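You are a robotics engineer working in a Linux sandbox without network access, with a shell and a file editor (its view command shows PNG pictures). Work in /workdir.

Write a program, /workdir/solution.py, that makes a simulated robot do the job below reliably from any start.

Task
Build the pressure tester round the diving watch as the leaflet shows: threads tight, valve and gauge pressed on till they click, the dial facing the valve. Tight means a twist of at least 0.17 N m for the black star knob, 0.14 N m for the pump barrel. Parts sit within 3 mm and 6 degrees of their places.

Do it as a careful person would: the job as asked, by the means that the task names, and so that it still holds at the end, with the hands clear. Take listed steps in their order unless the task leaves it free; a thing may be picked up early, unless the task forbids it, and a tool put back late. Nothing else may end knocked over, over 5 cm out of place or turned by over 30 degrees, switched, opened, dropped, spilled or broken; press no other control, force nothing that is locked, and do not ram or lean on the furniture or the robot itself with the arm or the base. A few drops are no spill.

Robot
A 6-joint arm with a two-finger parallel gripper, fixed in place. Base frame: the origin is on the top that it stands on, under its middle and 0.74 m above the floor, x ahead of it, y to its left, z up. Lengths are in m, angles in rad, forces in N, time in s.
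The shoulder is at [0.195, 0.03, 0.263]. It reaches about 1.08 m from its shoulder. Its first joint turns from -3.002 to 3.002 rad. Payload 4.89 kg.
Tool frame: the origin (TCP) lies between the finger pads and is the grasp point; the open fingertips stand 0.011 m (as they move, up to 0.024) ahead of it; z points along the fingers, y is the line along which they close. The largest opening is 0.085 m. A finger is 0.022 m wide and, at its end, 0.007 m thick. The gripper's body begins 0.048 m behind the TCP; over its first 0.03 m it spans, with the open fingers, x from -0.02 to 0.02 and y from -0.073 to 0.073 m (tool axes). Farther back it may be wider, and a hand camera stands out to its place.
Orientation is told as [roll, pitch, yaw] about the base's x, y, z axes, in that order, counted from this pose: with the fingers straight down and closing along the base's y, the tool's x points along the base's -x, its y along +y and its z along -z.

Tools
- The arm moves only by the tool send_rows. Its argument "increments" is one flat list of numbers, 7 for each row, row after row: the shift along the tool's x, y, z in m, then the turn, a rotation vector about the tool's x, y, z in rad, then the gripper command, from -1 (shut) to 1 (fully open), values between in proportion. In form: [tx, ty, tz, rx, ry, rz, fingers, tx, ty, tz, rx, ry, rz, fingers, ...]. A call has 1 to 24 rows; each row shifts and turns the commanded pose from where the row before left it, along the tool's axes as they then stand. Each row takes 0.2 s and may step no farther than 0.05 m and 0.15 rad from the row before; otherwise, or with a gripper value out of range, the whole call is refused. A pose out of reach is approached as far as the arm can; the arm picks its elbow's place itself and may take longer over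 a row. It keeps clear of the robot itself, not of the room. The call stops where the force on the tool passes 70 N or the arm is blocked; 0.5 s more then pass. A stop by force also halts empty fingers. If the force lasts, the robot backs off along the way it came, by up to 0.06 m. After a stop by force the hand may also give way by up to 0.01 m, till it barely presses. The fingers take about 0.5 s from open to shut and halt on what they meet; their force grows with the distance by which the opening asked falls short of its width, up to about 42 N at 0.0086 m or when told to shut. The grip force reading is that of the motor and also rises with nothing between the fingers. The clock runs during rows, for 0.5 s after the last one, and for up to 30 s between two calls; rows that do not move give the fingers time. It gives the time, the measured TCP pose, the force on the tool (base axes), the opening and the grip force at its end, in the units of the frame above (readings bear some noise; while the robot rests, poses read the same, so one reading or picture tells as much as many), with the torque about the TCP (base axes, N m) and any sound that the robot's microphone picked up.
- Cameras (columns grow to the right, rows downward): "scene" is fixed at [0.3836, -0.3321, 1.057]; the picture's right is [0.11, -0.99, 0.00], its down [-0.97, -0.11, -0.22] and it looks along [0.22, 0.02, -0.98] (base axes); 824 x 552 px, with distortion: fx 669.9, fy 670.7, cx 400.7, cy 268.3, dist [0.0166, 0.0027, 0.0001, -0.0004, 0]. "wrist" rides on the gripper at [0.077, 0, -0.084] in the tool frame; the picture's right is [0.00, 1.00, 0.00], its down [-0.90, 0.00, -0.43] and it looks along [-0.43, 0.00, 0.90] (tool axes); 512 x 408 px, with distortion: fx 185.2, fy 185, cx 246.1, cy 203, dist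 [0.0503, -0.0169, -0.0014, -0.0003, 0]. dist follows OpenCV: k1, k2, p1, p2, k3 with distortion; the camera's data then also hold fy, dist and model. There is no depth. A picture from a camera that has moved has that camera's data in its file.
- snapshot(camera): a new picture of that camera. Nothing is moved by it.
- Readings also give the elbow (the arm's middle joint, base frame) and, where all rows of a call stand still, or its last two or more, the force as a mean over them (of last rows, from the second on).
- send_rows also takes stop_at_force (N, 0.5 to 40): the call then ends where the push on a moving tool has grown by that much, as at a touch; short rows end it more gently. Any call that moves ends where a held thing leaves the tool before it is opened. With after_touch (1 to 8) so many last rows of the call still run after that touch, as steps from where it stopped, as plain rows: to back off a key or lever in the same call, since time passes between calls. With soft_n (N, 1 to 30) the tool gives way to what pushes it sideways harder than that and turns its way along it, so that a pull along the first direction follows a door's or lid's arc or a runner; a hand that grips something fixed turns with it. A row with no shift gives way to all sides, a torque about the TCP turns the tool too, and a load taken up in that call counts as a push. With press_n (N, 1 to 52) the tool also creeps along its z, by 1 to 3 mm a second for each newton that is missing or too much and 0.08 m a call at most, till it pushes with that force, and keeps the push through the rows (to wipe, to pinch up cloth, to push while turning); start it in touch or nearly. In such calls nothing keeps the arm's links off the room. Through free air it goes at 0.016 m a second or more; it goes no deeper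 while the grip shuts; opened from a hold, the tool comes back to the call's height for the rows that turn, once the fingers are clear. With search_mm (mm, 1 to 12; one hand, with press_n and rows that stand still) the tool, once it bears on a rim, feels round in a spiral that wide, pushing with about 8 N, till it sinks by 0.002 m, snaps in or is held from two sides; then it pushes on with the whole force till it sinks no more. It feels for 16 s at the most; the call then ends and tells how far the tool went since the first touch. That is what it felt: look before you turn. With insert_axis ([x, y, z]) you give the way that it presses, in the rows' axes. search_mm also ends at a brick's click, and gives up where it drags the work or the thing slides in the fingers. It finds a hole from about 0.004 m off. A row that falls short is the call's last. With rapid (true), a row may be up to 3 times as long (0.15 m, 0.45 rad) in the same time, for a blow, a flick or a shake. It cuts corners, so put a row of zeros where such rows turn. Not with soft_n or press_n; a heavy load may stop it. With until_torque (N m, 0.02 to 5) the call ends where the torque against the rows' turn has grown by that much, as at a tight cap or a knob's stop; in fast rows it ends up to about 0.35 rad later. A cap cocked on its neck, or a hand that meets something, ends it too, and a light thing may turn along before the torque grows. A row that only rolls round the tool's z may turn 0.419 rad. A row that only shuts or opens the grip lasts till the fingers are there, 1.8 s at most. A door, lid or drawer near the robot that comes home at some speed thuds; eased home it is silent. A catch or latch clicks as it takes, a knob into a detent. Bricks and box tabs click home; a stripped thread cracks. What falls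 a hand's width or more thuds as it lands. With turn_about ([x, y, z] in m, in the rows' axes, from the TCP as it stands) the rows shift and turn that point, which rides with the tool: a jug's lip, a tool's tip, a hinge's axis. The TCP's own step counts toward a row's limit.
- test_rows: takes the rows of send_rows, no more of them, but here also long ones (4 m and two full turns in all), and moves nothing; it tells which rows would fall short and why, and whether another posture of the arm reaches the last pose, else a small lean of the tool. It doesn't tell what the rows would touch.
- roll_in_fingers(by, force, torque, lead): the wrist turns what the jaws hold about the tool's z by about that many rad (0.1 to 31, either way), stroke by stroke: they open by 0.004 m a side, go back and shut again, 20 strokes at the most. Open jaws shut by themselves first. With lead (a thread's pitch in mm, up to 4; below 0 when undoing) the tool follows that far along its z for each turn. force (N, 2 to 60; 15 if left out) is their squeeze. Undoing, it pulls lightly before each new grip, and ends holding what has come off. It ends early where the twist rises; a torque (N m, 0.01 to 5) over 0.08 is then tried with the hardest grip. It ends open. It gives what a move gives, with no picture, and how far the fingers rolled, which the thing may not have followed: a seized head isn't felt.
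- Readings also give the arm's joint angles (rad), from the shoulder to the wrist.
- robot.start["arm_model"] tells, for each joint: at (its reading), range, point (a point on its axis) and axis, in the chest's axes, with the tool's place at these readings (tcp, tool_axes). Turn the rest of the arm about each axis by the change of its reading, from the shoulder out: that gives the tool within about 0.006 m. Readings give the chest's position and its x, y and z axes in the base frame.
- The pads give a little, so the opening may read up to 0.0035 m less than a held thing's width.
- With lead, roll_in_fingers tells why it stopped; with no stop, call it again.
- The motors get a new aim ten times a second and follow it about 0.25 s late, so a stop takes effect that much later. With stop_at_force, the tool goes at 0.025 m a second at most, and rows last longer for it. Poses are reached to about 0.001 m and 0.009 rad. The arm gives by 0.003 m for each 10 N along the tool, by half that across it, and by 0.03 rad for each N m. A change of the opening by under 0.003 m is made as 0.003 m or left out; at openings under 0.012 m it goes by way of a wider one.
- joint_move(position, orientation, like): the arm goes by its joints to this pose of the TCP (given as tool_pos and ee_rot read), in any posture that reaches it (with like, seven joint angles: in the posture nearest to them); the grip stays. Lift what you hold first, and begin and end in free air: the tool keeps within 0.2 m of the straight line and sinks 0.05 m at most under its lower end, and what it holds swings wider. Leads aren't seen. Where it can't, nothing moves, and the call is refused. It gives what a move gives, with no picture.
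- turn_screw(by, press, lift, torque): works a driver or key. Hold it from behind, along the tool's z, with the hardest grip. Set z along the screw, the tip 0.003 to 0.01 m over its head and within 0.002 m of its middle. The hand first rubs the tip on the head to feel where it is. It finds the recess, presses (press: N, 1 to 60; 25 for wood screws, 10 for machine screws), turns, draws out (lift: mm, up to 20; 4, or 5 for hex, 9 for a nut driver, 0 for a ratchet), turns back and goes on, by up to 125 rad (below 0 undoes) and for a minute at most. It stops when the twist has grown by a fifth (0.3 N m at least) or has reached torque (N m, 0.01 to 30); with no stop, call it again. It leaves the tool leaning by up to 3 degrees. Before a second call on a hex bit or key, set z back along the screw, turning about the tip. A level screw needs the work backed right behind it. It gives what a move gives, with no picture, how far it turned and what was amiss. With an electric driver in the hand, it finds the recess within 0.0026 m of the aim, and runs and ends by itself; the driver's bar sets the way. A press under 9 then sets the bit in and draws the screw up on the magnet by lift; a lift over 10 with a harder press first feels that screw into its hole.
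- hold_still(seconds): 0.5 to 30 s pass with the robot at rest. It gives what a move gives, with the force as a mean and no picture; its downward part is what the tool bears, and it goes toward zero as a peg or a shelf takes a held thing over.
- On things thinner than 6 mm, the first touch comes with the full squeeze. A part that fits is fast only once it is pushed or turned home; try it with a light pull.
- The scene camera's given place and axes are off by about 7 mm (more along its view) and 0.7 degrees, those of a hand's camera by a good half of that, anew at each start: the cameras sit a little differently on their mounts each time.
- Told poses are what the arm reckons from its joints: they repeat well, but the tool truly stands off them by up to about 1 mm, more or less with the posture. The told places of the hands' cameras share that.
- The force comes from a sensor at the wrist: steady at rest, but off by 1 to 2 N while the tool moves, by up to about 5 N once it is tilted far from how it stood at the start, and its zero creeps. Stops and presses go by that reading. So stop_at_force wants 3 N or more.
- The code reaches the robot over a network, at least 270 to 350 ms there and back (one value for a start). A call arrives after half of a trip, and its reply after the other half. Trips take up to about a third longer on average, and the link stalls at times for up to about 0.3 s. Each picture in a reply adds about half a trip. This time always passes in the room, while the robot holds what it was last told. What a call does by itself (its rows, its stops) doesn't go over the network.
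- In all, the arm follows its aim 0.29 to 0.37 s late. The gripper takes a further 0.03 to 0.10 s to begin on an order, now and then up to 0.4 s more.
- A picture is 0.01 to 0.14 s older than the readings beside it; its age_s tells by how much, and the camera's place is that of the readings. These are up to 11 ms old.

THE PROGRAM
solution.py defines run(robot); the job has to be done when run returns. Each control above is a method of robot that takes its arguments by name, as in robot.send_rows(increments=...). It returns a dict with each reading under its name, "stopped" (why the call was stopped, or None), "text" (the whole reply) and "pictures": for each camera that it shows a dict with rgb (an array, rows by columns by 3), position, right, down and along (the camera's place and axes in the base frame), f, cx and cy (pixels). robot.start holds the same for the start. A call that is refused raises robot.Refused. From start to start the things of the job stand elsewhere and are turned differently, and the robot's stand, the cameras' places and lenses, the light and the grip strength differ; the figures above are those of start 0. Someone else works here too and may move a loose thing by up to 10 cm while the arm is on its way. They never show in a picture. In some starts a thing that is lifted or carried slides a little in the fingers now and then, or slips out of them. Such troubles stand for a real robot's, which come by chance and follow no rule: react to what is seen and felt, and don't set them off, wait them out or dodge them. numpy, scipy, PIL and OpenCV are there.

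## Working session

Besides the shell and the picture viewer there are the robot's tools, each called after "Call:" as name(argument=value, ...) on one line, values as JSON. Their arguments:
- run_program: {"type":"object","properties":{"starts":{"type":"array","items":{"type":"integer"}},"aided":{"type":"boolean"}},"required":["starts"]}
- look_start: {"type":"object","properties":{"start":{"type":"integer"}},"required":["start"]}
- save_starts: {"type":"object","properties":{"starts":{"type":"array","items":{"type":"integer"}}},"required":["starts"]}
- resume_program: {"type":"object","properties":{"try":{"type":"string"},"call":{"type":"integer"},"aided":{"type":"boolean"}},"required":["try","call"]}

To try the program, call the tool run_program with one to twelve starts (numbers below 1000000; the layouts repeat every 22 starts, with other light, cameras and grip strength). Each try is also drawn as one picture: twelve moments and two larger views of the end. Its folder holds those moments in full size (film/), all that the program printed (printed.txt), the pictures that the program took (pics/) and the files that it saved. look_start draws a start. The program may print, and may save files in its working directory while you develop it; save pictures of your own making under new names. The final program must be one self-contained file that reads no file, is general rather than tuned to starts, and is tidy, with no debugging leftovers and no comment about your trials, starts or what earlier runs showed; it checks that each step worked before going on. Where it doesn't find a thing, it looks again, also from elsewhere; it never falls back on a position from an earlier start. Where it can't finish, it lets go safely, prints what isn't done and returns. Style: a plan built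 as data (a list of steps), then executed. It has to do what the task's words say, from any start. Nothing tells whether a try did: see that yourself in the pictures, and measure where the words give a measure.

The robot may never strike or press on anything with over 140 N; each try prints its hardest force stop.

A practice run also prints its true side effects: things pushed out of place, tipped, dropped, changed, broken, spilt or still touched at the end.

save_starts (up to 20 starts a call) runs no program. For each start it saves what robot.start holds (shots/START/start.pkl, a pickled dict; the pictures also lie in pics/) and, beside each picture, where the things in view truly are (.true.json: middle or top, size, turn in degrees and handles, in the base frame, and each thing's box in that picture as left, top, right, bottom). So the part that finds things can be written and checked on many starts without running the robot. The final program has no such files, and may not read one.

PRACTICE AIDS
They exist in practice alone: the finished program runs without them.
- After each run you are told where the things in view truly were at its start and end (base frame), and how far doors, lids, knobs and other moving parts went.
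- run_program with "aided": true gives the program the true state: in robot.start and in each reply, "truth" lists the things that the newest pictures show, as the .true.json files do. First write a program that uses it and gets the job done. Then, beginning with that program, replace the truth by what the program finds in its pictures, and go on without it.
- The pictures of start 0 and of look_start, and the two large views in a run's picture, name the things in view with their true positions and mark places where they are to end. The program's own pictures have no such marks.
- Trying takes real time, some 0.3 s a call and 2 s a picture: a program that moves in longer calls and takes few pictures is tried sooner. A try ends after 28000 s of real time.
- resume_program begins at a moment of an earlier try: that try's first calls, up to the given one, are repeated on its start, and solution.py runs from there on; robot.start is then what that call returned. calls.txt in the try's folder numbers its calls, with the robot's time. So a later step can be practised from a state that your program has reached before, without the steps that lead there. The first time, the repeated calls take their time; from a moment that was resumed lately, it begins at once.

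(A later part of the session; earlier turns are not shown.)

```bash
cd /workdir && cat src/65_screwing.py src/70_job.py
```

```text
# ---------------------------------------------------------------- screwing

PITCHES = {knob: 1 * MM, barrel: 1.5 * MM}
PLAY = 0.007


def screw_grip(kind):
    """The tool's pose on a part that it screws: along its axis, with the pads all over the hold."""
    hold = HOLDS[kind][0]
    return shift(Z * (hold.start[2] + 1) * MM) @ DOWN @ shift(-Z * fingertip(hold.width * MM))


class Screwing:
    """Turns a part on its thread, stroke by stroke. The hand stands round the part, along its axis."""

    def __init__(self, hand, thing):
        self.arm, self.bench, self.thing = hand.arm, hand.bench, thing
        self.width, self.lead = HOLDS[thing.kind][0].width * MM, PITCHES[thing.kind] / (2 * np.pi)

    def sweep(self):
        """How far the wrist may roll back and forth from here."""
        arm, world, angles = self.arm, self.bench.world(self.thing), np.arange(-60, 61) * 0.1
        poses = self.squared() @ turn(Z, angles)
        free = (np.abs(arm.joints[5] + angles) < 2.95) & (arm_room(joints_for(poses), world) > 0.008)
        free[free] = room_for(hand_points(self.width + PLAY, True), poses[free], world, 0.005) > 0.0015
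        free[60] = True
        return angles[np.flatnonzero(~free[:60]).max(initial=-1) + 1], angles[59 + np.append(np.flatnonzero(~free[60:]), 61)[0]]

    def squared(self):
        """The pose next to the tool's own that lies on the part's axis."""
        pose = self.thing.pose @ screw_grip(self.thing.kind)
        return pose @ turn(Z, heading(inverse(pose) @ self.arm.pose))

    def rolls(self, angle, pace=0.4):
        count = int(abs(angle) / pace) + 1
        return np.tile([0, 0, 0, 0, 0, angle / count], (count, 1))

    def sink(self, angle):
        self.bench.build_in(self.thing, shift(-Z * angle * self.lead) @ self.thing.pose)

    def start(self):
        """The first stroke, with the grip in which the part came, and about its axis whatever the tool's."""
        arm, angle = self.arm, self.sweep()[1]
        axis = inverse(arm.pose) @ self.thing.pose
        arm.send(np.tile(to_step(axis @ turn(Z, -0.14) @ inverse(axis)), (max(1, int(angle / 0.14)), 1)), until_torque=0.12)
        self.sink(angle)

    def stroke(self, most, pace, torque):
        """Goes back with open fingers, shuts them and turns. Says how far, and whether the twist ended that."""
        arm = self.arm
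        arm.grip(self.width + PLAY, arm.steps_to(self.squared(), SLOW))
        back, forth = self.sweep()
        angle = min(most, forth - back)
        arm.send(self.rolls(min(0, forth - angle)))
        arm.settle(self.squared(), 1.2 * MM)
        self.rest_twist, before = arm.twist, arm.joints[5]
        stopped = arm.grip(self.width - 0.009, np.vstack([(0, 0, 0.0006, 0, 0, 0), self.rolls(angle, pace)]), until_torque=torque)
        self.sink(arm.joints[5] - before)
        return arm.joints[5] - before, stopped

    def measure(self, seat):
        """Renews the part's pose from a picture, and returns its height over its seat on the base."""
        bench, solid = self.bench, self.thing.kind.solid
        self.arm.grip(self.width + PLAY)
        view, others = bench.snapshot(), bench.solids(self.thing)
        home = bench.sight(bench.base, view) @ seat
        height = (inverse(home) @ self.thing.pose)[2, 3]
        starts = [home @ shift(Z * (height + more)) @ turn(Z, angle) for more in (0, 0.0015)
                  for angle in np.arange(4 if self.thing.kind.folds else 1) * 15 * DEG]
        poses = [fit([view], solid, pose, (3, 2, 2), spread_of((0.03, 0.03, 2), (0.02, 0.02, 8)), others) for pose in starts]
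        self.quality, pose = best_of((score([view], solid, pose, others), pose) for pose in poses)
        if self.quality < 0.2:
            self.thing.seat = None
            raise Trouble(f"the {self.thing.kind.name} is not on its thread")
        local = inverse(home) @ pose
        bench.build_in(self.thing, home @ shift(Z * local[2, 3]) @ turn(Z, heading(local)))
        return local[2, 3]

    def run_down(self, seat, until):
        """Screws the part down till it is that much short of its seat, or till it bears."""
        height = self.measure(seat)
        for _ in range(8):
            angle, stopped = min(height - until, 0.003) / self.lead, False
            if angle < 2.5:
                return
            while angle > 0.5 and not stopped:
                turned, stopped = self.stroke(angle, 0.4, 0.1)
                angle -= max(turned, 0.3)
            height = self.measure(seat)
            if stopped and height < until + 0.0015:
                return
        raise Trouble(f"the {self.thing.kind.name} does not go down its thread")

    def tighten(self, torque):
        """Turns the part till the twist stays at the torque."""
        arm = self.arm
        for _ in range(14):
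            self.stroke(5, 0.12, 0.7 * torque)
            room, twists = self.sweep()[1], [0]
            while room > 0.1 and (len(twists) < 3 or min(twists[-2:]) > 0.4 * torque):
                angle = np.clip((torque - twists[-1]) * 3, 0.04, 0.2) if len(twists) > 1 else 0.05
                arm.send(self.rolls(angle, 0.1))
                room -= angle
                twists.append(arm.twist - self.rest_twist)
                if np.mean(twists[-2:]) > torque:
                    return arm.grip(self.width + PLAY)
        raise Trouble(f"the {self.thing.kind.name} does not get tight")
# ---------------------------------------------------------------- the job

ATTEMPTS = 5
SPINS = turn(Z, round_about(24))


@dataclass
class Step:
    """One step of the leaflet. Its place is the part's seat on its host; the other lengths are heights over that seat."""
    text: str
    action: str
    kind: Kind
    host: Kind
    place: tuple
    entry: float = 0
    stops_at: float = 0
    effort: float = 0
    slack: float = 2.5

    @property
    def seat(self):
        return shift(np.array(self.place) * MM)


class Job:
    """Carries out steps. Each of them checks its result, and raises Trouble if that is not as it should be."""

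    def __init__(self, robot):
        self.arm = Arm(robot)
        self.bench = Bench(robot, self.arm)
        self.hand = Hand(self.arm, self.bench)
        self.placed, self.clicks_before = {}, {}

    def carry_out(self, step):
        for attempt in range(ATTEMPTS):
            try:
                if attempt:
                    self.recover(trouble, attempt)
                return getattr(self, step.action)(step)
            except Trouble as caught:
                trouble = caught
                print(f"{step.text}: {trouble}")
        raise trouble

    def recover(self, trouble, attempt):
        """Gets back to a state from which the step can begin anew."""
        hand, bench = self.hand, self.bench
        if isinstance(trouble, Lost) and bench.held:
            hand.forget()
        hand.back_off()
        if isinstance(trouble, Moved):
            bench.find_base(0.1)
        elif bench.held and attempt % 2 == 0:
            hand.put_aside()

    def get_bearings(self, _):
        self.bench.get_bearings()

    def host_of(self, step):
        return self.bench.base if step.host is base else next(thing for thing in self.bench.built() if thing.kind is step.host)

    def seat_on_base(self, step):
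        return step.seat if step.host is base else self.host_of(step).seat @ step.seat

    def part_for(self, step):
        """The part that the step has begun with, or else the nearest one of its kind."""
        key = (step.kind, step.place)
        if key not in self.placed:
            spare = [thing for thing in self.bench.parts if thing.kind is step.kind and thing not in self.placed.values()]
            self.placed[key] = min(spare, key=lambda thing: 9 if thing.pose is None else norm(thing.centre - self.bench.base.centre))
        return self.placed[key]

    def insert(self, step, is_screwed=False):
        """Fetches the part and lowers it onto its seat till it stops. Returns the tool's pose for that seat."""
        arm, hand, thing, host = self.arm, self.hand, self.part_for(step), self.host_of(step)
        short = shift(Z * step.stops_at * MM)
        if thing is not self.bench.held:
            thing.seat = None
            hand.fetch(thing, self.seat_on_base(step) @ short @ (SPINS[:1] if step.kind.folds == 1 else SPINS), is_screwed)
            self.spin = turn(Z, heading(inverse(host.pose) @ hand.move.goal)) if step.kind.folds != 1 else np.eye(4)
        tool = hand.bring(host, step.seat @ self.spin, step.entry * MM)
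        arm.line(shift(-Z * 0.003) @ tool, MM if step.entry < 30 else 0.002, stop_at_force=TOUCH)
        on_the_rim = max(step.stops_at + 2, step.entry - 2.5) * MM
        if step.kind is not ring and self.height_over(tool) > on_the_rim:
            arm.wait(3, press_n=10, search_mm=3, insert_axis=(-arm.pose[2, :3]).tolist())
            arm.line(arm.pose)
            self.lower(tool, TOUCH)
            if self.height_over(tool) > on_the_rim:
                raise Trouble(f"the {step.kind.name} does not go in")
        return tool

    def lower(self, tool, force):
        """Lowers the held part toward its seat till it bears with a force. What gives way is passed."""
        for _ in range(8):
            height = self.height_over(tool)
            goal = shift(-Z * (height + 0.002 + GIVE[2] * force)) @ self.arm.pose
            if not self.arm.line(goal, 0.002 if height > 0.01 else MM, stop_at_force=force) or self.height_over(tool) > height - MM:
                return

    def height_over(self, tool):
        return self.arm.pose[2, 3] - tool[2, 3]

    def inspect(self, step):
        """Looks at a part that has been let go. Returns how far it is aside, above and askew of its seat."""
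        bench, thing = self.bench, self.part_for(step)
        kind, home = laid_ring if step.kind is ring else step.kind, bench.base.pose @ self.seat_on_base(step)
        views = bench.look_at(centre(kind, home), 3, 0.03, thing)
        bench.calibrate(views, bench.base.pose)
        home = bench.base.pose @ self.seat_on_base(step)
        poses = [home, thing.pose, shift(Z * 0.003) @ home]
        self.quality, thing.pose = best_of(refine(views, kind, pose, bench.solids(thing)) for pose in poses)
        local = inverse(home) @ thing.pose
        askew = norm(to_step(local)[3:]) if kind.folds == 1 else angle_between(local[:3, 2], Z)
        offset = centre(kind, local) - kind.solid.middle
        return norm(offset[:2]), offset[2], askew

    def accept(self, step):
        """Counts the part as built in, if it sits on its seat."""
        thing = self.part_for(step)
        aside, above, askew = self.inspect(step)
        if self.quality < 0.25 or aside > 0.0027 or abs(above) > step.slack * MM or askew > 5 * DEG:
            raise Trouble(f"the {step.kind.name} does not sit right")
        self.bench.build_in(thing, thing.pose)

    def press_from_above(self, thing, poses, opening, force):
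        arm = self.arm
        pose = self.hand.poise(poses @ shift(-Z * fingertip(opening)), opening, thing)
        arm.line(shift(Z * 0.004) @ pose, stop_at_force=TOUCH)
        arm.line(shift(-Z * 0.012) @ pose, MM, stop_at_force=TOUCH)
        arm.wait(6, press_n=force)
        self.hand.back_off()

    # ------------------------------------------------------------ the actions

    def lay_ring(self, step):
        """Lets the ring go just over the boss, and presses it down round that where it hangs."""
        bench, thing = self.bench, self.part_for(step)
        self.insert(step)
        self.hand.let_go()
        for _ in range(3):
            aside, above, askew = self.inspect(step)
            if self.quality < 0.25 or aside > 0.004:
                break
            if above < 0.0015 and askew < 3 * DEG:
                break
            poses = bench.base.pose @ step.seat @ turn(Z, round_about(6) + 30 * DEG) @ shift(Z * 0.01) @ DOWN
            slopes = np.abs(poses[:, :3, 1] @ thing.pose[:3, 2])
            self.press_from_above(thing, poses[slopes > 0.95 * slopes.max()], 0.053, 14)
        if self.quality < 0.25 or aside > 0.004 or above > 0.006:
            raise Trouble("the ring does not lie round the boss")
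        bench.build_in(thing, bench.base.pose @ step.seat)

    def set_on(self, step):
        tool = self.insert(step)
        if step.effort:
            self.lower(tool, step.effort)
        if self.height_over(tool) > 0.004:
            raise Trouble(f"the {step.kind.name} does not go home")
        self.hand.let_go()
        if step.kind is cylinder:
            self.inspect(step)
            return self.bench.build_in(self.part_for(step), self.bench.base.pose @ step.seat)
        self.accept(step)

    def press_on(self, step):
        """Pushes the part on, harder and harder, till it clicks: first as it is held, then with the fingertips."""
        arm, thing = self.arm, self.part_for(step)
        clicks = self.clicks_before.setdefault(thing, arm.clicks)
        if arm.clicks == clicks:
            tool = self.insert(step)
            for force in (12, 20, 28, 36, 44):
                if arm.clicks == clicks and self.height_over(tool) > -0.002:
                    arm.push(force)
            self.hand.let_go()
        for force in (40, 52):
            if arm.clicks == clicks:
                self.inspect(step)
                top = step.kind.solid.bounds()[1][:, 2].max()
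                self.press_from_above(thing, shift(spot(thing.pose, Z * top)) @ SPINS @ DOWN, 0, force)
        if arm.clicks == clicks:
            raise Trouble(f"the {step.kind.name} does not click")
        self.accept(step)

    def screw_on(self, step):
        """Sets the part on its thread and runs it down till it is nearly home."""
        hand, bench, thing = self.hand, self.bench, self.part_for(step)
        if thing.seat is None:
            tool = self.insert(step, is_screwed=True)
            hand.forget().pose = shift(Z * self.height_over(tool)) @ tool @ hand.in_hand
            bench.build_in(thing, thing.pose)
            screwing = Screwing(hand, thing)
            screwing.start()
        else:
            screwing = self.take_hold(thing)
        screwing.run_down(step.seat, 0.0003)
        hand.back_off()

    def take_hold(self, thing):
        """Brings the open fingers round a part that is on its thread."""
        screwing = Screwing(self.hand, thing)
        self.hand.poise(thing.pose @ SPINS @ screw_grip(thing.kind), screwing.width + PLAY, thing)
        self.bench.sight(self.bench.base, self.bench.snapshot())
        if self.arm.line(screwing.squared(), stop_at_force=TOUCH):
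            raise Trouble(f"the fingers met something on their way to the {thing.kind.name}")
        return screwing

    def tighten(self, step):
        screwing = self.take_hold(self.part_for(step))
        screwing.tighten(step.effort)
        height = screwing.measure(step.seat)
        self.hand.back_off()
        if abs(height) > 0.003:
            raise Trouble(f"the {step.kind.name} is tight short of its seat")

    def check_lid(self, step):
        self.accept(step)

    def stand_clear(self):
        """Puts down what is still held, and lifts the hand away."""
        if self.bench.held:
            self.hand.put_aside()
        self.hand.back_off()
        self.arm.open_wide(self.bench.world())
        self.arm.line(shift(Z * max(0.01, min(0.08, 0.33 - self.arm.pose[2, 3]))) @ self.arm.pose, CARRY)


KNOB_PLACES = [(ROD_CIRCLE * np.cos(angle), ROD_CIRCLE * np.sin(angle), 122) for angle in ROD_ANGLES]
PLAN = [
    Step("find the tester and its parts", "get_bearings", base, base, (0, 0, 0)),
    Step("lay the black ring round the boss", "lay_ring", ring, base, (0, 0, PLATE_TOP), entry=16, stops_at=14),
    Step("set the stand into the boss", "set_on", stand, base, (0, 0, 24.5), entry=9),
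    Step("lay the watch on the stand", "set_on", watch, base, (0, 0, 60.3), entry=3),
    Step("set the cylinder on the black ring", "set_on", cylinder, base, (0, 0, 27), entry=6, effort=12),
    Step("set the lip seal into the cylinder", "set_on", lip_seal, base, (0, 0, 101.2), entry=6, slack=4.5),
    Step("lower the lid over the rods", "set_on", lid, base, (0, 0, 113), entry=20, effort=12, slack=4),
    *[Step(f"run knob {number} down its rod", "screw_on", knob, base, place, entry=11, stops_at=5)
      for number, place in enumerate(KNOB_PLACES, 1)],
    *[Step(f"tighten knob {number}", "tighten", knob, base, KNOB_PLACES[number - 1], effort=torque)
      for number, torque in ((3, 0.2), (2, 0.25), (1, 0.25), (3, 0.25), (2, 0.24))],
    Step("check that the lid is level", "check_lid", lid, base, (0, 0, 113)),
    Step("press the valve on", "press_on", valve, lid, (0, VALVE_Y, 12), entry=7.5, stops_at=3),
    Step("press the gauge on, its dial facing the valve", "press_on", gauge, lid, (0, 0, 25), entry=9, stops_at=3),
    Step("screw the pump barrel onto its stud", "screw_on", barrel, base, (STUD_X, 0, 25.4), entry=8, stops_at=5),
    Step("tighten the pump barrel", "tighten", barrel, base, (STUD_X, 0, 25.4), effort=0.21),
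    Step("slide the plunger into the barrel", "set_on", plunger, barrel, (0, 0, 24), entry=68, effort=15),
]


def run(robot):
    job, left = Job(robot), list(PLAN)
    try:
        while left:
            job.carry_out(left[0])
            left.pop(0)
    except Trouble:
        print("Not done:", "; ".join(step.text for step in left))
    try:
        job.stand_clear()
    except Trouble as trouble:
        print("The hand could not be lifted clear:", trouble)
```

```bash
cd /workdir && cat src/00_head.py src/10_solid.py src/20_robot.py
```

```text
"""Builds the pressure tester round the diving watch, in the leaflet's order.

Every thing is modelled as a union of tubes and boxes. The same models serve to find the things in
the pictures, to choose grips and to keep the hand clear. Lengths are in m, but the tables of shapes
are in mm. Poses are 4 x 4 matrices in the robot's base frame.
"""
import heapq
import itertools
from dataclasses import dataclass, field
from functools import cached_property, lru_cache

import cv2
import numpy as np
from scipy import ndimage
from scipy.linalg import block_diag
from scipy.spatial.transform import Rotation

MM = 0.001
DEG = np.pi / 180
X, Y, Z = np.eye(3)


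class Trouble(Exception):
    """Something did not go as planned; the step may be tried again."""


class Lost(Trouble):
    """The held part has left the fingers."""


class Moved(Trouble):
    """The tester is not where it was."""


class NoWay(Trouble):
    """The arm cannot get to a pose."""


# ---------------------------------------------------------------- poses

def frame(rotation=np.eye(3), position=(0, 0, 0)):
    rotation, position = np.asarray(rotation, float), np.asarray(position, float)
    pose = np.zeros(np.broadcast_shapes(rotation.shape[:-2], position.shape[:-1]) + (4, 4))
    pose[..., :3, :3], pose[..., :3, 3], pose[..., 3, 3] = rotation, position, 1
    return pose


def shift(position):
    return frame(position=position)


def turn(axis, angle):
    vector = np.asarray(angle, float)[..., None] * np.asarray(axis, float)
    return frame(Rotation.from_rotvec(vector.reshape(-1, 3)).as_matrix().reshape(vector.shape + (3,)))


def inverse(pose):
    rotation = np.swapaxes(pose[..., :3, :3], -1, -2)
    return frame(rotation, -(rotation @ pose[..., :3, 3:])[..., 0])


def apply(pose, points):
    return points @ np.swapaxes(pose[..., :3, :3], -1, -2) + pose[..., None, :3, 3]


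def spot(pose, point):
    return pose[..., :3, :3] @ np.asarray(point, float) + pose[..., :3, 3]


def to_step(pose):
    """A pose as six numbers: its shift and its rotation vector."""
    return np.concatenate([pose[..., :3, 3], Rotation.from_matrix(pose[..., :3, :3]).as_rotvec()], -1)


def from_step(step):
    return frame(Rotation.from_rotvec(step[..., 3:]).as_matrix(), step[..., :3])


def norm(vectors):
    return np.linalg.norm(vectors, axis=-1)


def unit(vectors):
    return vectors / np.maximum(norm(vectors), 1e-12)[..., None]


def angle_between(a, b):
    return np.arccos(np.clip((unit(a) * unit(b)).sum(-1), -1, 1))


def swing(a, b):
    """The least turn that takes direction a to direction b."""
    axis = np.cross(a, b)
    return turn(unit(axis) if norm(axis) > 1e-9 else X, angle_between(a, b))


def heading(pose):
    return np.arctan2(pose[1, 0], pose[0, 0])


def wrap(angle, period=2 * np.pi):
    return (angle + period / 2) % period - period / 2


def round_about(count):
    return np.arange(count) * 2 * np.pi / count


def along(start, end, count):
    """Poses on the straight way from start to end, both included."""
    share = np.linspace(0, 1, count)[:, None]
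    turned = Rotation.from_rotvec(share * to_step(inverse(start) @ end)[3:]).as_matrix()
    return frame(start[:3, :3] @ turned, start[:3, 3] + share * (end[:3, 3] - start[:3, 3]))
# ---------------------------------------------------------------- solids

NOTHING = -1
MAT, WOOD, BLUE, BLACK, METAL, BRASS, RED, ORANGE, GLASS, RIM, DIAL, STEEL, WHITE = COLOURS = range(13)


class Solid:
    """A union of boxes (half sizes) and tubes (outer radius, inner radius, half height)."""

    def __init__(self, poses=np.zeros((0, 4, 4)), sizes=np.zeros((0, 3)), boxes=(), colours=()):
        self.poses, self.sizes = np.asarray(poses, float), np.asarray(sizes, float)
        self.boxes, self.colours = np.asarray(boxes, bool), np.asarray(colours, int)
        self.cache = {}

    def __len__(self):
        return len(self.boxes)

    def __add__(self, other):
        return union([self, other])

    def __getitem__(self, which):
        return Solid(self.poses[which], self.sizes[which], self.boxes[which], self.colours[which])

    def at(self, pose):
        return Solid(pose @ self.poses, self.sizes, self.boxes, self.colours)

    def bounds(self):
        """The lower and upper corners of an upright box round each piece."""
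        axes = np.abs(self.poses[:, :3, :3])
        of_box = (axes @ self.sizes[..., None])[..., 0]
        of_tube = axes[..., 2] * self.sizes[:, 2:] + np.sqrt(np.abs(1 - axes[..., 2] ** 2)) * self.sizes[:, :1]
        half = np.where(self.boxes[:, None], of_box, of_tube)
        return self.poses[:, :3, 3] - half, self.poses[:, :3, 3] + half

    def within(self, low, high):
        lows, highs = self.bounds()
        return self[np.all((lows < high) & (highs > low), 1)]

    def between(self, start, end, radius):
        """The pieces that may come within a radius of the line from start to end."""
        middles, line = self.poses[:, :3, 3] - start, end - start
        off = norm(middles - np.clip(middles @ line / (line @ line), 0, 1)[:, None] * line)
        return self[off < radius + norm(self.sizes)]

    def distance(self, points, cap):
        """The distance of each point from the solid, negative inside it and no more than cap."""
        flat = points.reshape(-1, 3)
        result = np.full(len(flat), float(cap))
        if not len(flat):
            return result.reshape(points.shape[:-1])
        x, y, z = np.ascontiguousarray(flat.T)
        near = self.within(np.array([x.min(), y.min(), z.min()]) - cap, np.array([x.max(), y.max(), z.max()]) + cap)
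        lows, highs = near.bounds()
        for pose, size, is_box, low, high in zip(near.poses, near.sizes, near.boxes, lows - cap, highs + cap):
            index = np.flatnonzero((z < high[2]) & (x > low[0]) & (x < high[0]) & (y > low[1]) & (y < high[1]))
            local = np.abs(pose[:3, :3].T @ (flat[index] - pose[:3, 3]).T)
            if is_box:
                beyond = local - size[:, None]
            else:
                radius = np.hypot(local[0], local[1])
                across = np.maximum(radius - size[0], size[1] - radius) if size[1] else radius - size[0]
                beyond = np.stack([across, local[2] - size[2]])
            gap = np.sqrt((np.maximum(beyond, 0) ** 2).sum(0)) + np.minimum(beyond.max(0), 0)
            result[index] = np.minimum(result[index], gap)
        return result.reshape(points.shape[:-1])

    def cast(self, origin, rays):
        """For rays from an origin: how far each goes till it meets a piece, and which piece that is."""
        origin = np.broadcast_to(origin, rays.shape).reshape(-1, 3).T.astype(np.float32)
        flat = rays.reshape(-1, 3).T.astype(np.float32)
        depth, piece = np.full(flat.shape[1], np.inf, np.float32), np.full(flat.shape[1], NOTHING)
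        back = inverse(self.poses).astype(np.float32)
        with np.errstate(all="ignore"):
            for number, (pose, size, is_box) in enumerate(zip(back, self.sizes.astype(np.float32), self.boxes)):
                start, way = pose[:3, :3] @ origin + pose[:3, 3:], pose[:3, :3] @ flat + np.float32(2e-6)
                slabs = slice(0, 3) if is_box else slice(2, 3)
                middle, half = -start[slabs] / way[slabs], np.abs(size[slabs, None] / way[slabs])
                enter, leave = (middle - half).max(0), (middle + half).min(0)
                if not is_box:
                    square = way[0] ** 2 + way[1] ** 2
                    middle = -(start[0] * way[0] + start[1] * way[1]) / square
                    miss = (start[0] * way[1] - start[1] * way[0]) ** 2 / square
                    half = np.sqrt((size[0] ** 2 - miss) / square)
                    enter, leave = np.maximum(enter, middle - half), np.minimum(leave, middle + half)
                    if size[1]:
                        half = np.sqrt((size[1] ** 2 - miss) / square)
                        enter = np.where(np.abs(enter - middle) < half, middle + half, enter)
                hit = (enter < leave) & (enter > 0) & (enter < depth)
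                depth[hit], piece[hit] = enter[hit], number
        return depth.reshape(rays.shape[:-1]), piece.reshape(rays.shape[:-1])

    def colour_of(self, piece):
        return np.append(self.colours, NOTHING)[piece]

    def edges(self, spacing):
        """Points on the pieces' sharp edges, with the edges' directions and the pieces' numbers."""
        if ("edges", spacing) not in self.cache:
            found = []
            for number, (pose, size, is_box) in enumerate(zip(self.poses, self.sizes, self.boxes)):
                lines = []
                if is_box:
                    for axis, a, b in itertools.product(range(3), (-1, 1), (-1, 1)):
                        share = spread(size[axis], spacing)
                        points = np.roll(np.stack([share, a + 0 * share, b + 0 * share], 1), axis, 1) * size
                        lines.append((points, np.tile(np.eye(3)[axis], (len(share), 1))))
                else:
                    for radius, side in itertools.product(size[:2][size[:2] > 0], (-1, 1)):
                        angle = round_about(max(8, int(2 * np.pi * radius / spacing)))
                        out = np.stack([np.cos(angle), np.sin(angle), 0 * angle], 1)
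                        lines.append((out * radius + Z * side * size[2], np.cross(Z, out)))
                found += [(apply(pose, points), way @ pose[:3, :3].T, np.full(len(way), number)) for points, way in lines]
            points, ways, pieces = (np.concatenate(column) for column in zip(*found))
            first = unit(np.cross(ways, (0.36, 0.48, 0.8)))
            angles = round_about(16)[:, None, None]
            circle = points + 0.2 * MM * (np.cos(angles) * first + np.sin(angles) * np.cross(ways, first))
            filled = np.stack([self[self.colours == colour].distance(circle, MM) < 0 for colour in set(self.colours)])
            share, own_share = filled.any(0).mean(0), filled.mean(1).max(0)
            true = (share < 0.9) & ((np.abs(share - 0.5) > 0.15) | (own_share < 0.35))
            true &= np.isin(np.arange(len(points)), np.unique(np.round(points / MM, 1), axis=0, return_index=True)[1])
            self.cache["edges", spacing] = points[true], ways[true], pieces[true]
        return self.cache["edges", spacing]

    def outline(self, eye, spacing):
        """The sharp edges, and the lines along which the tubes' walls turn away from the eye."""
        found = [self.edges(spacing)]
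        for number in np.flatnonzero(~self.boxes):
            pose, size = self.poses[number], self.sizes[number]
            local = pose[:3, :3].T @ (eye - pose[:3, 3])
            if np.hypot(*local[:2]) > 1.2 * size[0] and size[2] > spacing / 2:
                share = spread(size[2], spacing)[:, None]
                for side in (-1, 1):
                    angle = np.arctan2(local[1], local[0]) + side * np.arccos(size[0] / np.hypot(*local[:2]))
                    points = size[0] * np.array([np.cos(angle), np.sin(angle), 0]) + share * size[2] * Z
                    found.append((apply(pose, points), np.tile(pose[:3, 2], (len(share), 1)), np.full(len(share), number)))
        return [np.concatenate(column) for column in zip(*found)]

    @cached_property
    def middle(self):
        lows, highs = self.bounds()
        return (lows.min(0) + highs.max(0)) / 2

    @cached_property
    def centred(self):
        return self.at(shift(-self.middle))

    @cached_property
    def extent(self):
        """How far the solid reaches from its origin."""
        return norm(np.abs(self.bounds()).max((0, 1)))

    @cached_property
    def spacing(self):
        """A spacing of points that suits the solid's size."""
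        lows, highs = self.bounds()
        return max(1.5 * MM, norm(highs.max(0) - lows.min(0)) / 60)

    def skin(self, spacing):
        """Points all over the solid's surface, its corners among them."""
        if ("skin", spacing) not in self.cache:
            found = []
            for pose, size, is_box in zip(self.poses, self.sizes, self.boxes):
                grids = [np.linspace(-half, half, int(np.ceil(2 * half / spacing)) + 1) for half in size]
                if is_box:
                    points = np.stack(np.meshgrid(*grids), -1).reshape(-1, 3)
                    points = points[np.any(np.abs(points) > size - 1e-9, 1)]
                else:
                    radii = np.linspace(size[1], size[0], int(np.ceil((size[0] - size[1]) / spacing)) + 1)
                    rings = [(r, z) for r in radii for z in grids[2] if r == size[0] or abs(z) > size[2] - 1e-9]
                    points = np.array([(r * np.cos(a), r * np.sin(a), z) for r, z in rings
                                       for a in round_about(max(8, int(2 * np.pi * r / spacing)) if r else 1)])
                found.append(apply(pose, points))
            points = np.concatenate(found)
            self.cache["skin", spacing] = points[self.distance(points, MM) > -0.5 * MM]
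        return self.cache["skin", spacing]


def spread(half, spacing):
    count = max(1, int(round(2 * half / spacing)))
    return (np.arange(count) + 0.5) / count * 2 - 1


def union(solids):
    solids = [Solid()] + list(solids)
    return Solid(*[np.concatenate([getattr(s, name) for s in solids]) for name in ("poses", "sizes", "boxes", "colours")])


def tube(colour, radius, low, high, bore=0.0, x=0.0, y=0.0):
    return Solid([shift(np.array([x, y, (low + high) / 2]) * MM)], [np.array([radius, bore, (high - low) / 2]) * MM],
                 [False], [colour])


def block(colour, xs, ys, zs):
    spans = np.array([xs, ys, zs]) * MM
    return Solid([shift(spans.mean(1))], [np.abs(spans[:, 1] - spans[:, 0]) / 2], [True], [colour])


def bar(colour, start, end, across, width, thickness):
    """A box from start to end; its width lies along the direction across."""
    start, end = np.array(start, float), np.array(end, float)
    way, length = unit(end - start), norm(end - start)
    pose = frame(np.stack([across, np.cross(way, across), way], 1), start * MM)
    return block(colour, (-width / 2, width / 2), (-thickness / 2, thickness / 2), (0, length)).at(pose)


def copies(solid, angles):
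    return union(solid.at(turn(Z, angle)) for angle in angles)
# ---------------------------------------------------------------- the robot's shape

WIDEST = 0.085
SHOULDER = np.array([0.06, 0, 0.263])
UPPER_ARM, FOREARM, SIDESTEP, WRIST, HAND = 0.425, 0.392, 0.134, 0.1, 0.242
JOINT_LOW = np.array([-2.967, -1.658, 0.035, -1.152, 0.25, -3.054])
JOINT_HIGH = np.array([2.967, 1.955, 2.862, 4.765, 2.89, 3.054])
DOWN = frame(np.diag([-1.0, 1, -1]))
ROBOT_PLATE = block(BLACK, (-130, 150), (-210, 130), (58, 102))
ROBOT_BODY = ROBOT_PLATE + tube(BLACK, 30, 0, 1500, x=-89, y=-171)
ROBOT_COLUMN = tube(BLACK, 84, 60, 310, x=60)
CAMERA_MOUNT = shift((0.07685, 0, -0.0844)) @ turn(Y, -25.5 * DEG) @ turn(Z, 90 * DEG)
CAMERA_HOUSING = (bar(BLACK, (88.5, 0, -114), (77, 0, -90), Y, 38, 28)
                  + bar(BLACK, (36, 0, -126), (74, 0, -108), Y, 20, 14))


def fingertip(opening):
    """How far the fingertips stand ahead of the TCP."""
    return min(np.sqrt(0.05715 ** 2 - (opening / 2 - 0.0049) ** 2) - 0.0320, 0.0246)


@lru_cache(None)
def gripper_shape(opening_mm):
    half, tip = opening_mm / 2, fingertip(opening_mm * MM) / MM
    knee = (0, np.interp(opening_mm, (0, 60, 85), (57, 66, 67.5)), np.interp(opening_mm, (0, 60, 85), (-64, -82, -89)))
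    ankle = (0, half + 26, tip - 50)
    finger = union([block(BLACK, (-11, 11), (half, half + 7), (tip - 37.5, tip)),
                    block(BLACK, (-8, 8), (half + 7, half + 14), (tip - 42, tip - 6)),
                    block(BLACK, (-13.5, 13.5), (half + 1, half + 34), (tip - 56, tip - 41)),
                    bar(BLACK, (0, 12.7, -80), (0, half + 7.5, tip - 43), X, 38, 14),
                    bar(BLACK, ankle, knee, X, 27, 17),
                    bar(BLACK, (0, 30, -84), np.add(knee, (0, 7, 0)), X, 25, 20)])
    return union([copies(finger, (0, np.pi)), block(BLACK, (-15, 15), (-44, 44), (-106, -68)),
                  block(BLACK, (-15, 15), (-28, 28), (-68, -49)), tube(BLACK, 38.5, -200, -106),
                  block(BLACK, (-56, -31), (-17, 17), (-123, -86))])


def gripper(opening):
    return gripper_shape(int(round(np.clip(opening, 0, WIDEST) / MM)))


@lru_cache(None)
def hand_shape_points(opening_mm, fine):
    solid = gripper_shape(opening_mm) + CAMERA_HOUSING
    points = np.concatenate([solid[[0, 1, 6, 7]].skin(3 * MM), solid.skin(6 * MM)]) if fine else solid.skin(24 * MM)
    return points[np.unique(np.round(points / (2 * MM)), axis=0, return_index=True)[1]]


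def hand_points(opening, fine=False):
    return hand_shape_points(int(round(np.clip(opening, 0, WIDEST) / MM)), fine)


def links(joints):
    """The tool's poses, and the arm's corners from the shoulder to the wrist, for rows of joint angles."""
    pan, lift, bend, pitch, yaw, roll = np.atleast_2d(joints).T[..., None]
    out = np.cos(pan) * X + np.sin(pan) * Y
    side = np.cross(Z, out)
    elbow = SHOULDER + UPPER_ARM * (np.sin(lift) * out + np.cos(lift) * Z)
    first = elbow + FOREARM * (np.sin(lift + bend) * out + np.cos(lift + bend) * Z)
    droop = lift + bend - pitch
    ahead = np.cos(droop) * out - np.sin(droop) * Z
    second = first + SIDESTEP * side
    third = second + WRIST * ahead
    z = np.cos(yaw) * side - np.sin(yaw) * np.cross(ahead, side)
    x = -ahead * np.cos(roll) - np.cross(z, ahead) * np.sin(roll)
    corners = (SHOULDER + 0.135 * side, elbow + 0.135 * side, elbow + 0.019 * side, first + 0.019 * side, first, second, third)
    return frame(np.stack([x, np.cross(z, x), z], -1), third + HAND * z), corners


def joints_for(poses):
    """Joint angles for tool poses, in the posture that the arm starts in; NaN where there are none."""
    poses = poses.reshape(-1, 4, 4)
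    x, z = poses[:, :3, 0], poses[:, :3, 2]
    wrist = poses[:, :3, 3] - HAND * z - SHOULDER
    with np.errstate(invalid="ignore"):
        pan = np.arctan2(wrist[:, 1], wrist[:, 0]) - np.arcsin(SIDESTEP / np.hypot(wrist[:, 0], wrist[:, 1]))
        out = np.cos(pan)[:, None] * X + np.sin(pan)[:, None] * Y
        yaw = np.arccos((z * np.cross(Z, out)).sum(1))
        droop = np.arctan2(-(z * out).sum(1), -z[:, 2])
        ahead = np.cos(droop)[:, None] * out - np.sin(droop)[:, None] * Z
        far, high = (wrist * out).sum(1) - WRIST * np.cos(droop), wrist[:, 2] + WRIST * np.sin(droop)
        bend = np.arccos((far ** 2 + high ** 2 - UPPER_ARM ** 2 - FOREARM ** 2) / (2 * UPPER_ARM * FOREARM))
        lift = np.arctan2(far, high) - np.arctan2(FOREARM * np.sin(bend), UPPER_ARM + FOREARM * np.cos(bend))
        pitch = wrap(lift + bend - droop - 1.8) + 1.8
        roll = np.arctan2(-(np.cross(z, ahead) * x).sum(1), -(ahead * x).sum(1))
    return np.stack([pan, lift, bend, pitch, yaw, roll], 1)


ARM_LINKS = ((0, 1, 8, 0.080), (2, 3, 12, 0.070), (4, 5, 4, 0.066), (5, 6, 3, 0.057))
HAND_BALLS = np.array([(0, s * 68, z, 24) for s in (1, -1) for z in (-89, -65, -42)]
                      + [(0, s * 47, z, 15) for s in (1, -1) for z in (-20, 5)]
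                      + [(83, 0, -102, 24), (-43, 0, -104, 26)] + [(0, 0, z, 45) for z in (-85, -130, -180, -230)]) * MM


def arm_balls(corners):
    """Balls that cover the arm's links: their middles and their radii."""
    middles = [corners[a] + (corners[b] - corners[a]) * share for a, b, count, _ in ARM_LINKS
               for share in np.linspace(0, 1, count)]
    return np.stack(middles, 1), np.concatenate([[radius] * count for _, _, count, radius in ARM_LINKS])


def arm_shape(joints):
    """A rough solid round the arm and the hand."""
    poses, corners = links(joints)
    middles, radii = arm_balls(corners)
    balls = zip(np.vstack([middles[0], apply(poses[0], HAND_BALLS[:, :3])]), np.append(radii, HAND_BALLS[:, 3]) / MM)
    return union(tube(BLACK, radius, -0.8 * radius, 0.8 * radius).at(shift(middle)) for middle, radius in balls)


def off_line(points, start, end):
    line, offset = (end - start)[:, None], points - start[:, None]
    return norm(offset - np.clip((offset * line).sum(-1) / (line * line).sum(-1), 0, 1)[..., None] * line)


def arm_room(joints, world, cap=0.03):
    """The least gap that the arm keeps from the robot itself and from the world; -1 beyond its joints' ranges."""
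    room = np.full(len(joints), -1.0)
    slack = np.minimum(joints - JOINT_LOW, JOINT_HIGH - joints)
    valid = np.all(slack > 0.03, 1) & (joints[:, 2] > 0.2)
    if valid.any():
        poses, corners = links(joints[valid])
        arm, arm_radii = arm_balls(corners)
        balls = np.concatenate([arm, apply(poses, HAND_BALLS[:, :3])], 1)
        radii = np.concatenate([arm_radii, HAND_BALLS[:, 3]])
        outer, hand = slice(20, None), slice(len(arm_radii), None)
        gaps = [ROBOT_BODY.distance(balls, 0.12) - radii,
                ROBOT_COLUMN.distance(balls[:, 10:], 0.12) - radii[10:],
                off_line(balls[:, outer], corners[0], corners[1]) - 0.074 - radii[outer],
                off_line(balls[:, hand], corners[2], corners[3]) - 0.052 - radii[hand],
                world.distance(arm[:, 7:], 0.12) - arm_radii[7:] - 0.005]
        room[valid] = np.minimum(np.concatenate(gaps, 1).min(1), cap)
    return room


def room_for(points, poses, world, cap):
    """The least gap between points that ride on the tool and the world, for each of the tool's poses."""
    poses = poses.reshape(-1, 4, 4)
    batch = max(1, 150000 // len(points))
    gaps = [world.distance(apply(poses[i:i + batch], points), cap).min(1) for i in range(0, len(poses), batch)]
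    return np.concatenate(gaps) if gaps else np.zeros(0)
```

```bash
cd /workdir && cat src/25_arm.py src/30_parts.py
```

```text
# ---------------------------------------------------------------- moving the arm

GIVE = np.array([0.00015, 0.00015, 0.0003])
FAST, CARRY, SLOW = 0.045, 0.03, 0.008
ABOVE_ALL, ROOMY = 0.105, 0.025
NEUTRAL_JOINTS = np.array([[pan, lift, bend, lift + bend, np.pi / 2, 0] for pan in np.arange(-1.7, 1.7, 0.45)
                           for lift, bend in ((0.15, 1.7), (0.45, 1.35))])


class Arm:
    """Sends motions and keeps the latest readings."""

    def __init__(self, robot):
        self.robot = robot
        self.asked = WIDEST
        self.rest_force = np.zeros(3)
        self.offset = np.zeros(3)
        self.clicks = 0
        self.carry()
        self.note(robot.start)

    def carry(self, solid=Solid(), in_hand=np.eye(4)):
        """Notes what rides in the fingers."""
        self.held = solid.at(in_hand)
        self.carried = apply(in_hand, solid.skin(8 * MM)) if len(solid) else np.zeros((0, 3))

    def points(self, fine=False):
        return np.concatenate([hand_points(self.opening, fine), self.carried])

    def note(self, reply):
        self.reply = reply
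        self.pose = frame(Rotation.from_euler("xyz", reply["ee_rot"]).as_matrix(), reply["tool_pos"] + self.offset) @ DOWN
        self.joints = np.delete(reply["joint angles"], 2)
        self.opening = reply["opening"]
        self.grip_force = reply["gripper_force"]
        self.force = np.array(reply.get("mean force", reply["wrist_force"]))
        self.twist = -self.pose[:3, 2] @ reply["torque"]
        self.clicks += any(sound in str(reply.get("heard")) for sound in ("click", "snap"))
        return reply

    def agree_with(self, tool):
        """Draws the readings toward the tool's place as the hand's camera tells it."""
        change = 0.3 * np.clip(tool[:3, 3] - self.pose[:3, 3], -MM, MM)
        self.offset, self.pose = self.offset + change, shift(change) @ self.pose

    @property
    def load(self):
        """The force on the tool, less what it read when last in free air."""
        return self.force - self.rest_force

    @property
    def aim(self):
        """The commanded pose, which lies beyond the measured one by what the arm gives under load."""
        if norm(self.load) < 3:
            return self.pose
        return self.pose @ shift(-GIVE * (self.pose[:3, :3].T @ self.load))

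    def tare(self):
        self.rest_force = self.force

    def rows(self, steps):
        fingers = np.full((len(steps), 1), np.clip(2 * self.asked / WIDEST - 1, -1, 1))
        return np.hstack([steps, fingers]).ravel().tolist()

    def send(self, steps, **options):
        """Runs rows, and says whether a force or twist stopped them."""
        for first in range(0, len(steps), 24):
            try:
                reply = self.note(self.robot.send_rows(increments=self.rows(steps[first:first + 24]), **options))
            except self.robot.Refused as refusal:
                raise Trouble(f"a move was refused: {refusal}")
            if reply["stopped"] and "left the tool" in reply["stopped"]:
                raise Lost("the part slipped out of the fingers")
            if reply["stopped"]:
                return True
            if any(key.startswith("out of reach") for key in reply):
                raise Trouble("a pose was out of reach")
        return False

    def wait(self, rows=1, **options):
        return self.send(np.zeros((rows, 6)), **options)

    def grip(self, opening, steps=np.zeros((0, 6)), **options):
        """Opens or shuts the fingers, and then runs rows."""
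        self.asked = float(np.clip(opening, 0, WIDEST))
        return self.send(np.vstack([np.zeros(6), steps]), **options)

    def open_wide(self, world):
        """Opens the empty fingers fully, first rising as far as that needs."""
        if self.asked < WIDEST and not len(self.held):
            poses = shift(np.outer((0, 0.02, 0.04, 0.07, 0.1, 0.14), Z)) @ self.pose
            self.line(poses[np.argmax(room_for(hand_points(WIDEST), poses, world, 0.015))], CARRY)
            self.grip(WIDEST)

    def steps_to(self, goal, pace):
        start = self.aim
        size = max(norm(goal[:3, 3] - start[:3, 3]) / pace, norm(to_step(inverse(start) @ goal)[3:]) / min(0.14, 8 * pace))
        poses = along(start, goal, int(size) + 2)
        return to_step(inverse(poses[:-1]) @ poses[1:])

    def line(self, goal, pace=SLOW, **options):
        return self.send(self.steps_to(goal, pace), **options)

    def push(self, force):
        """Pushes straight down with about that force, allowing for the way in which the arm gives."""
        return self.line(self.pose @ shift(GIVE * (self.pose[:3, :3].T @ (-Z * force))), 0.002)

    def settle(self, goal, within=0.4 * MM):
        """Takes out what is left between the measured pose and the goal."""
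        for _ in range(3):
            error = to_step(inverse(self.pose) @ goal)
            if norm(error[:3]) < within and norm(error[3:]) < 10 * within:
                return
            self.send(np.vstack([self.steps_to(goal, SLOW), np.zeros(6)]))

    def accepts(self, poses):
        """Whether the robot itself finds this way within reach."""
        poses = np.concatenate([self.pose[None], poses])
        poses = poses[np.unique(np.linspace(0, len(poses) - 1, 25).round().astype(int))]
        try:
            reply = self.robot.test_rows(increments=self.rows(to_step(inverse(poses[:-1]) @ poses[1:])))
        except self.robot.Refused:
            return False
        return "would fall short" not in reply

    def follow(self, poses, pace):
        """Runs through closely spaced poses, easing in and out."""
        poses = np.concatenate([self.aim[None], poses])
        steps = to_step(inverse(poses[:-1]) @ poses[1:])
        length = np.concatenate([[0], np.cumsum(np.maximum(norm(steps[:, :3]) / pace, norm(steps[:, 3:]) / (3 * pace)) + 1e-6)])
        strides = np.ones(int(length[-1]) + 3)
        strides[[0, -2, -1]] = 0.5, 0.6, 0.2
        marks = np.interp(np.cumsum(strides) / strides.sum() * length[-1], length, np.arange(len(poses)))
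        index = np.minimum(marks.astype(int), len(steps) - 1)
        stops = np.concatenate([poses[:1], poses[index] @ from_step(steps[index] * (marks - index)[:, None])])
        if self.send(to_step(inverse(stops[:-1]) @ stops[1:])):
            raise Trouble("the arm met something on its way")


def joint_way(start, end):
    return np.linspace(start, end, int(np.abs((end - start) * (1.6, 1.6, 1.2, 0.8, 0.8, 0.35)).max() / 0.04) + 2)


def find_way(start, goal, points, world, barred, narrows):
    """A clear way for the arm and for points that ride on the tool, or None.

    Between its ends it keeps above all parts. For the length of the narrows it may stay as tight as its ends are.
    """
    ends = np.stack([start, goal])
    poses = links(ends)[0]
    lifts = [shift(Z * height) @ poses for height in (0.04, 0.09, 0.15, 0.22)]
    backs = [poses @ shift(-Z * depth) for depth in (0.05, 0.12)]
    neutral = np.concatenate([NEUTRAL_JOINTS + np.eye(6)[5] * roll for roll in ends[:, 5]])
    nodes = np.concatenate([joints_for(np.concatenate(lifts + backs)), neutral])
    nodes = np.concatenate([ends, nodes[arm_room(nodes, world) > 0.008]])
    spare = 0.008
    end_room, end_arm_room = room_for(points, poses, world, ROOMY), arm_room(ends, world, spare)
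    end_height = apply(poses, points)[..., 2].min(1)

    def is_clear(a, b):
        way = joint_way(nodes[a], nodes[b])
        tool = links(way)[0]
        off_end = np.maximum(norm(tool[:, None, :3, 3] - poses[:, :3, 3]) - narrows, 0)
        aside = norm(tool[:, None, :2, 3] - poses[:, :2, 3])
        if np.any(apply(tool, points)[..., 2].min(1) < np.minimum(ABOVE_ALL, (end_height + aside).min(1) - 0.04)):
            return False
        if np.any(arm_room(way, world) < np.minimum(spare, (end_arm_room - 0.004 + 0.05 * off_end).min(1))):
            return False
        need = np.minimum(ROOMY, (end_room - 0.002 + 0.1 * off_end).min(1))
        return np.all(room_for(points, tool, world, 2 * ROOMY) >= need)

    cost = norm((nodes[:, None] - nodes) * (1.5, 1.5, 1, 0.5, 0.5, 0.3)) + 0.15
    queue, done = [(0, 0, (0,))], set()
    while queue:
        _, spent, route = heapq.heappop(queue)
        node = route[-1]
        if node in done or route[-2:] in barred or (len(route) > 1 and not is_clear(*route[-2:])):
            continue
        if node == 1:
            return route, np.concatenate([joint_way(nodes[a], nodes[b])[1:] for a, b in zip(route, route[1:])])
        done.add(node)
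        for other in set(range(len(nodes))) - done:
            total = spent + cost[node, other]
            heapq.heappush(queue, (total + (other != 1) * cost[other, 1], total, route + (other,)))
    return None


def travel(arm, goal, world):
    """Takes the tool through free air to a pose."""
    ends, barred = joints_for(np.stack([arm.pose, goal])), set()
    for _ in range(0 if np.isnan(ends).any() else 4):
        way = find_way(*ends, arm.points(), world, barred, 0) or find_way(*ends, arm.points(), world, barred, 0.12)
        if way is None:
            break
        route, joints = way
        poses = links(joints)[0]
        if arm_room(joints, Solid()).min() > 0.02 or arm.accepts(poses):
            arm.follow(poses, CARRY if len(arm.held) else FAST)
            arm.tare()
            return
        barred.add(route[-2:] if len(barred) % 2 == 0 else route[:2])
    raise NoWay("no clear way for the arm")
# ---------------------------------------------------------------- the things' shapes
# A part's z is the axis along which it goes on, and its origin is the middle of its lower end.

ROD_CIRCLE, ROD_ANGLES = 46, np.array([90, 210, 330]) * DEG
PLATE_TOP, STUD_X, VALVE_Y = 22, 98.1, -25.7

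BASE = union([block(BLUE, (-64, 124.5), (-61.3, 56.5), (1, 22)),
              tube(METAL, 25.1, 22, 31, bore=4.2), tube(BLACK, 4.2, 22, 22.5),
              tube(METAL, 11.8, 22, 25.4, x=STUD_X), tube(METAL, 5, 25.4, 33.4, x=STUD_X),
              copies(tube(STEEL, 2.7, 22, 133, x=ROD_CIRCLE) + tube(METAL, 4.8, 22, 25.6, x=ROD_CIRCLE), ROD_ANGLES)])
RING = tube(BLACK, 30, 1.5, 3.5, bore=25.2)
STAND = union([tube(BLACK, 4, 0, 9), tube(BLACK, 8.6, 9, 12), tube(BLACK, 6, 12, 33), tube(BLACK, 18, 33, 38.3)])
WATCH = union([tube(METAL, 14.2, 0, 3.5), tube(METAL, 16.7, 3.5, 10), tube(BLACK, 16.7, 10, 12.8, bore=13.9),
               tube(DIAL, 13.9, 10, 12.5), block(METAL, (-1.8, 1.8), (-20, -16.5), (4.7, 8.3)),
               copies(union([block(METAL, (13, 20), (8.5, 10.7), (3.5, 8)), block(METAL, (13, 20), (-10.7, -8.5), (3.5, 8)),
                             block(METAL, (18.3, 19.7), (-8.5, 8.5), (4, 5.4))]), (0, np.pi))])
CYLINDER = tube(GLASS, 29.5, 0, 79.5, bore=26.5) + tube(RIM, 29.5, 79.5, 80, bore=26.5)
LIP_SEAL = tube(ORANGE, 24.3, 0, 5.8, bore=19.9) + tube(ORANGE, 29.9, 5.8, 12, bore=19.9)
LID = union([tube(METAL, 34, 0, 9), tube(METAL, 11.9, 9, 25), tube(BRASS, 3.5, 25, 34),
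             tube(BRASS, 5.4, 9, 12, y=VALVE_Y), tube(BRASS, 2.9, 12, 19.5, y=VALVE_Y),
             copies(block(METAL, (28, ROD_CIRCLE - 3), (-10.1, 10.1), (0, 9))
                    + tube(METAL, 10.1, 0, 9, bore=2.9, x=ROD_CIRCLE), ROD_ANGLES)])
KNOB = union([tube(BRASS, 7, 0, 6, bore=2.8), tube(BLACK, 10.8, 6, 16.2, bore=3),
              copies(tube(BLACK, 4.2, 6, 16.2, x=8.3), round_about(6))])
VALVE = tube(BRASS, 5.7, 0, 14) + tube(RED, 6.6, 14, 24.5)
GAUGE = tube(BRASS, 7.8, 0, 21, bore=4.5) + union([tube(BLACK, 24.8, -9, 7.5), tube(METAL, 24.8, 7.5, 9.5, bore=22),
                                                   tube(WHITE, 22, 7.5, 9)]).at(shift(43.9 * MM * Z) @ turn(X, np.pi / 2))
BARREL = union([tube(BRASS, 11.7, 0, 13, bore=5), tube(BRASS, 10.9, 13, 77.7, bore=8.5), tube(BRASS, 12.7, 77.7, 92, bore=8.5)])
PLUNGER = union([tube(WHITE, 7.5, 0, 12.5), tube(WHITE, 6, 12.5, 17), tube(STEEL, 2.9, 17, 62.7), tube(BLACK, 6.9, 62.7, 68),
                 tube(BLACK, 9.1, 68, 75.8), tube(RED, 13.9, 75.8, 87), tube(RED, 11.4, 87, 90)])

SEAL_BOARD = union([block(WOOD, (-96, 96), (-139.7, 139.7), (0, 8)), tube(WOOD, 18, 8, 15, bore=15, x=-53.5, y=-5.5),
                    tube(WOOD, 8.2, 8, 19, bore=4.5, x=41.5, y=-11.3)]
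                   + [block(WOOD, (-96, -18), (y - 3, y + 3), (8, 16)) for y in (-82.8, -107)])
PUMP_BOARD = union([block(WOOD, (-96, 96), (-139.7, 139.7), (0, 8)), tube(WOOD, 17, 8, 17.5, x=-12.2, y=-80),
                    tube(WOOD, 11, 8, 44, bore=8.5, x=46.5, y=96.5)]
                   + [tube(WOOD, 3.2, 8, 17, x=x, y=y) for x, y in ((-55, 25), (-55.5, 103), (58, 10))])
KNOB_BOARD = block(WOOD, (-90, 90), (-29.7, 29.7), (0, 8))
GEAR_BOARD = block(WOOD, (-88, 88), (-139, 139), (0, 8))
GEARS = union([block(BRASS, (18, 84), (-130, 130), (8, 62))]
              + [tube(BRASS, radius, 8, 45, x=-47, y=y) + tube(BRASS, 8, 45, 62, x=-47, y=y)
                 for y, radius in ((-98, 32), (-18, 23), (48, 18), (102, 17))])
LEAFLET = block(WHITE, (-211, 211), (0, 303), (-4, 0)).at(turn(X, 60 * DEG))
LEAFLET_FOOT = (block(WHITE, (-210, 210), (3, 96), (-1, 0)) + block(BLUE, (67, 174), (14, 82), (0, 0.4))).at(turn(X, 60 * DEG))


def tilts(direction, *degrees):
    """A direction, and others all round it at the given angles."""
    rings = [turn(Z, round_about(int(round(np.sin(angle * DEG) * 24)))) @ turn(Y, angle * DEG) for angle in degrees]
    return np.concatenate([swing(Z, direction) @ ring for ring in [np.eye(4)[None]] + rings])[:, :3, 2]


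ANY_WAY_UP = turn(Y, np.arange(0, 181, 15) * DEG)[:, :3, 2]
UPRIGHT = Z[None]


@dataclass(eq=False)
class Kind:
    """A sort of thing: its shape, which of its directions may point up, and the heights on which it may rest."""
    name: str
    solid: Solid
    ups: np.ndarray
    folds: int = 0
    floors: tuple = (0, 8, PLATE_TOP)
    turns: int = 24
    grain: float = 4 * MM
    faintness: float = 0


base = Kind("tester base", BASE, UPRIGHT, 1, (0,), 48, 8 * MM)
leaflet = Kind("leaflet", LEAFLET_FOOT, UPRIGHT, 1, (0,), 90, 12 * MM)
seal_board = Kind("seal board", SEAL_BOARD, UPRIGHT, 1, (0,), 72, 8 * MM)
pump_board = Kind("pump board", PUMP_BOARD, UPRIGHT, 1, (0,), 72, 8 * MM)
knob_board = Kind("knob board", KNOB_BOARD, UPRIGHT, 1, (0,), 72, 8 * MM)
gear_board = Kind("gear board", GEAR_BOARD, UPRIGHT, 1, (0,), 72, 8 * MM)
ring = Kind("black seal ring", RING, ANY_WAY_UP[:3], floors=(0, 8, 16, PLATE_TOP, 24))
stand = Kind("watch stand", STAND, ANY_WAY_UP)
watch = Kind("diving watch", WATCH, np.vstack([tilts(Z, 16, 32), tilts(-Z, 20)]), 1)
laid_ring = Kind("black seal ring with its mirror image in the boss", tube(BLACK, 30, 1.5, 3.5), ring.ups)
cylinder = Kind("clear cylinder", CYLINDER, ANY_WAY_UP[[0, 1, 5, 6]], faintness=0.1)
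lip_seal = Kind("orange lip seal", LIP_SEAL, ANY_WAY_UP[[0, 1, 2, 10, 11, 12]])
lid = Kind("chamber lid", LID, tilts(Z, 14), 1, turns=36)
knob = Kind("black star knob", KNOB, ANY_WAY_UP, 6)
valve = Kind("red bleed valve", VALVE, ANY_WAY_UP)
gauge = Kind("pressure gauge", GAUGE, np.vstack([tilts(Y, 16), tilts(-Y, 16), tilts(Z, 16), [X, -X]]), 1)
barrel = Kind("pump barrel", BARREL, ANY_WAY_UP[[0, 5, 6, 7, 12]], turns=36)
plunger = Kind("pump plunger", PLUNGER, ANY_WAY_UP[[0, 5, 6, 7, 12]], turns=36, faintness=0.06)
```

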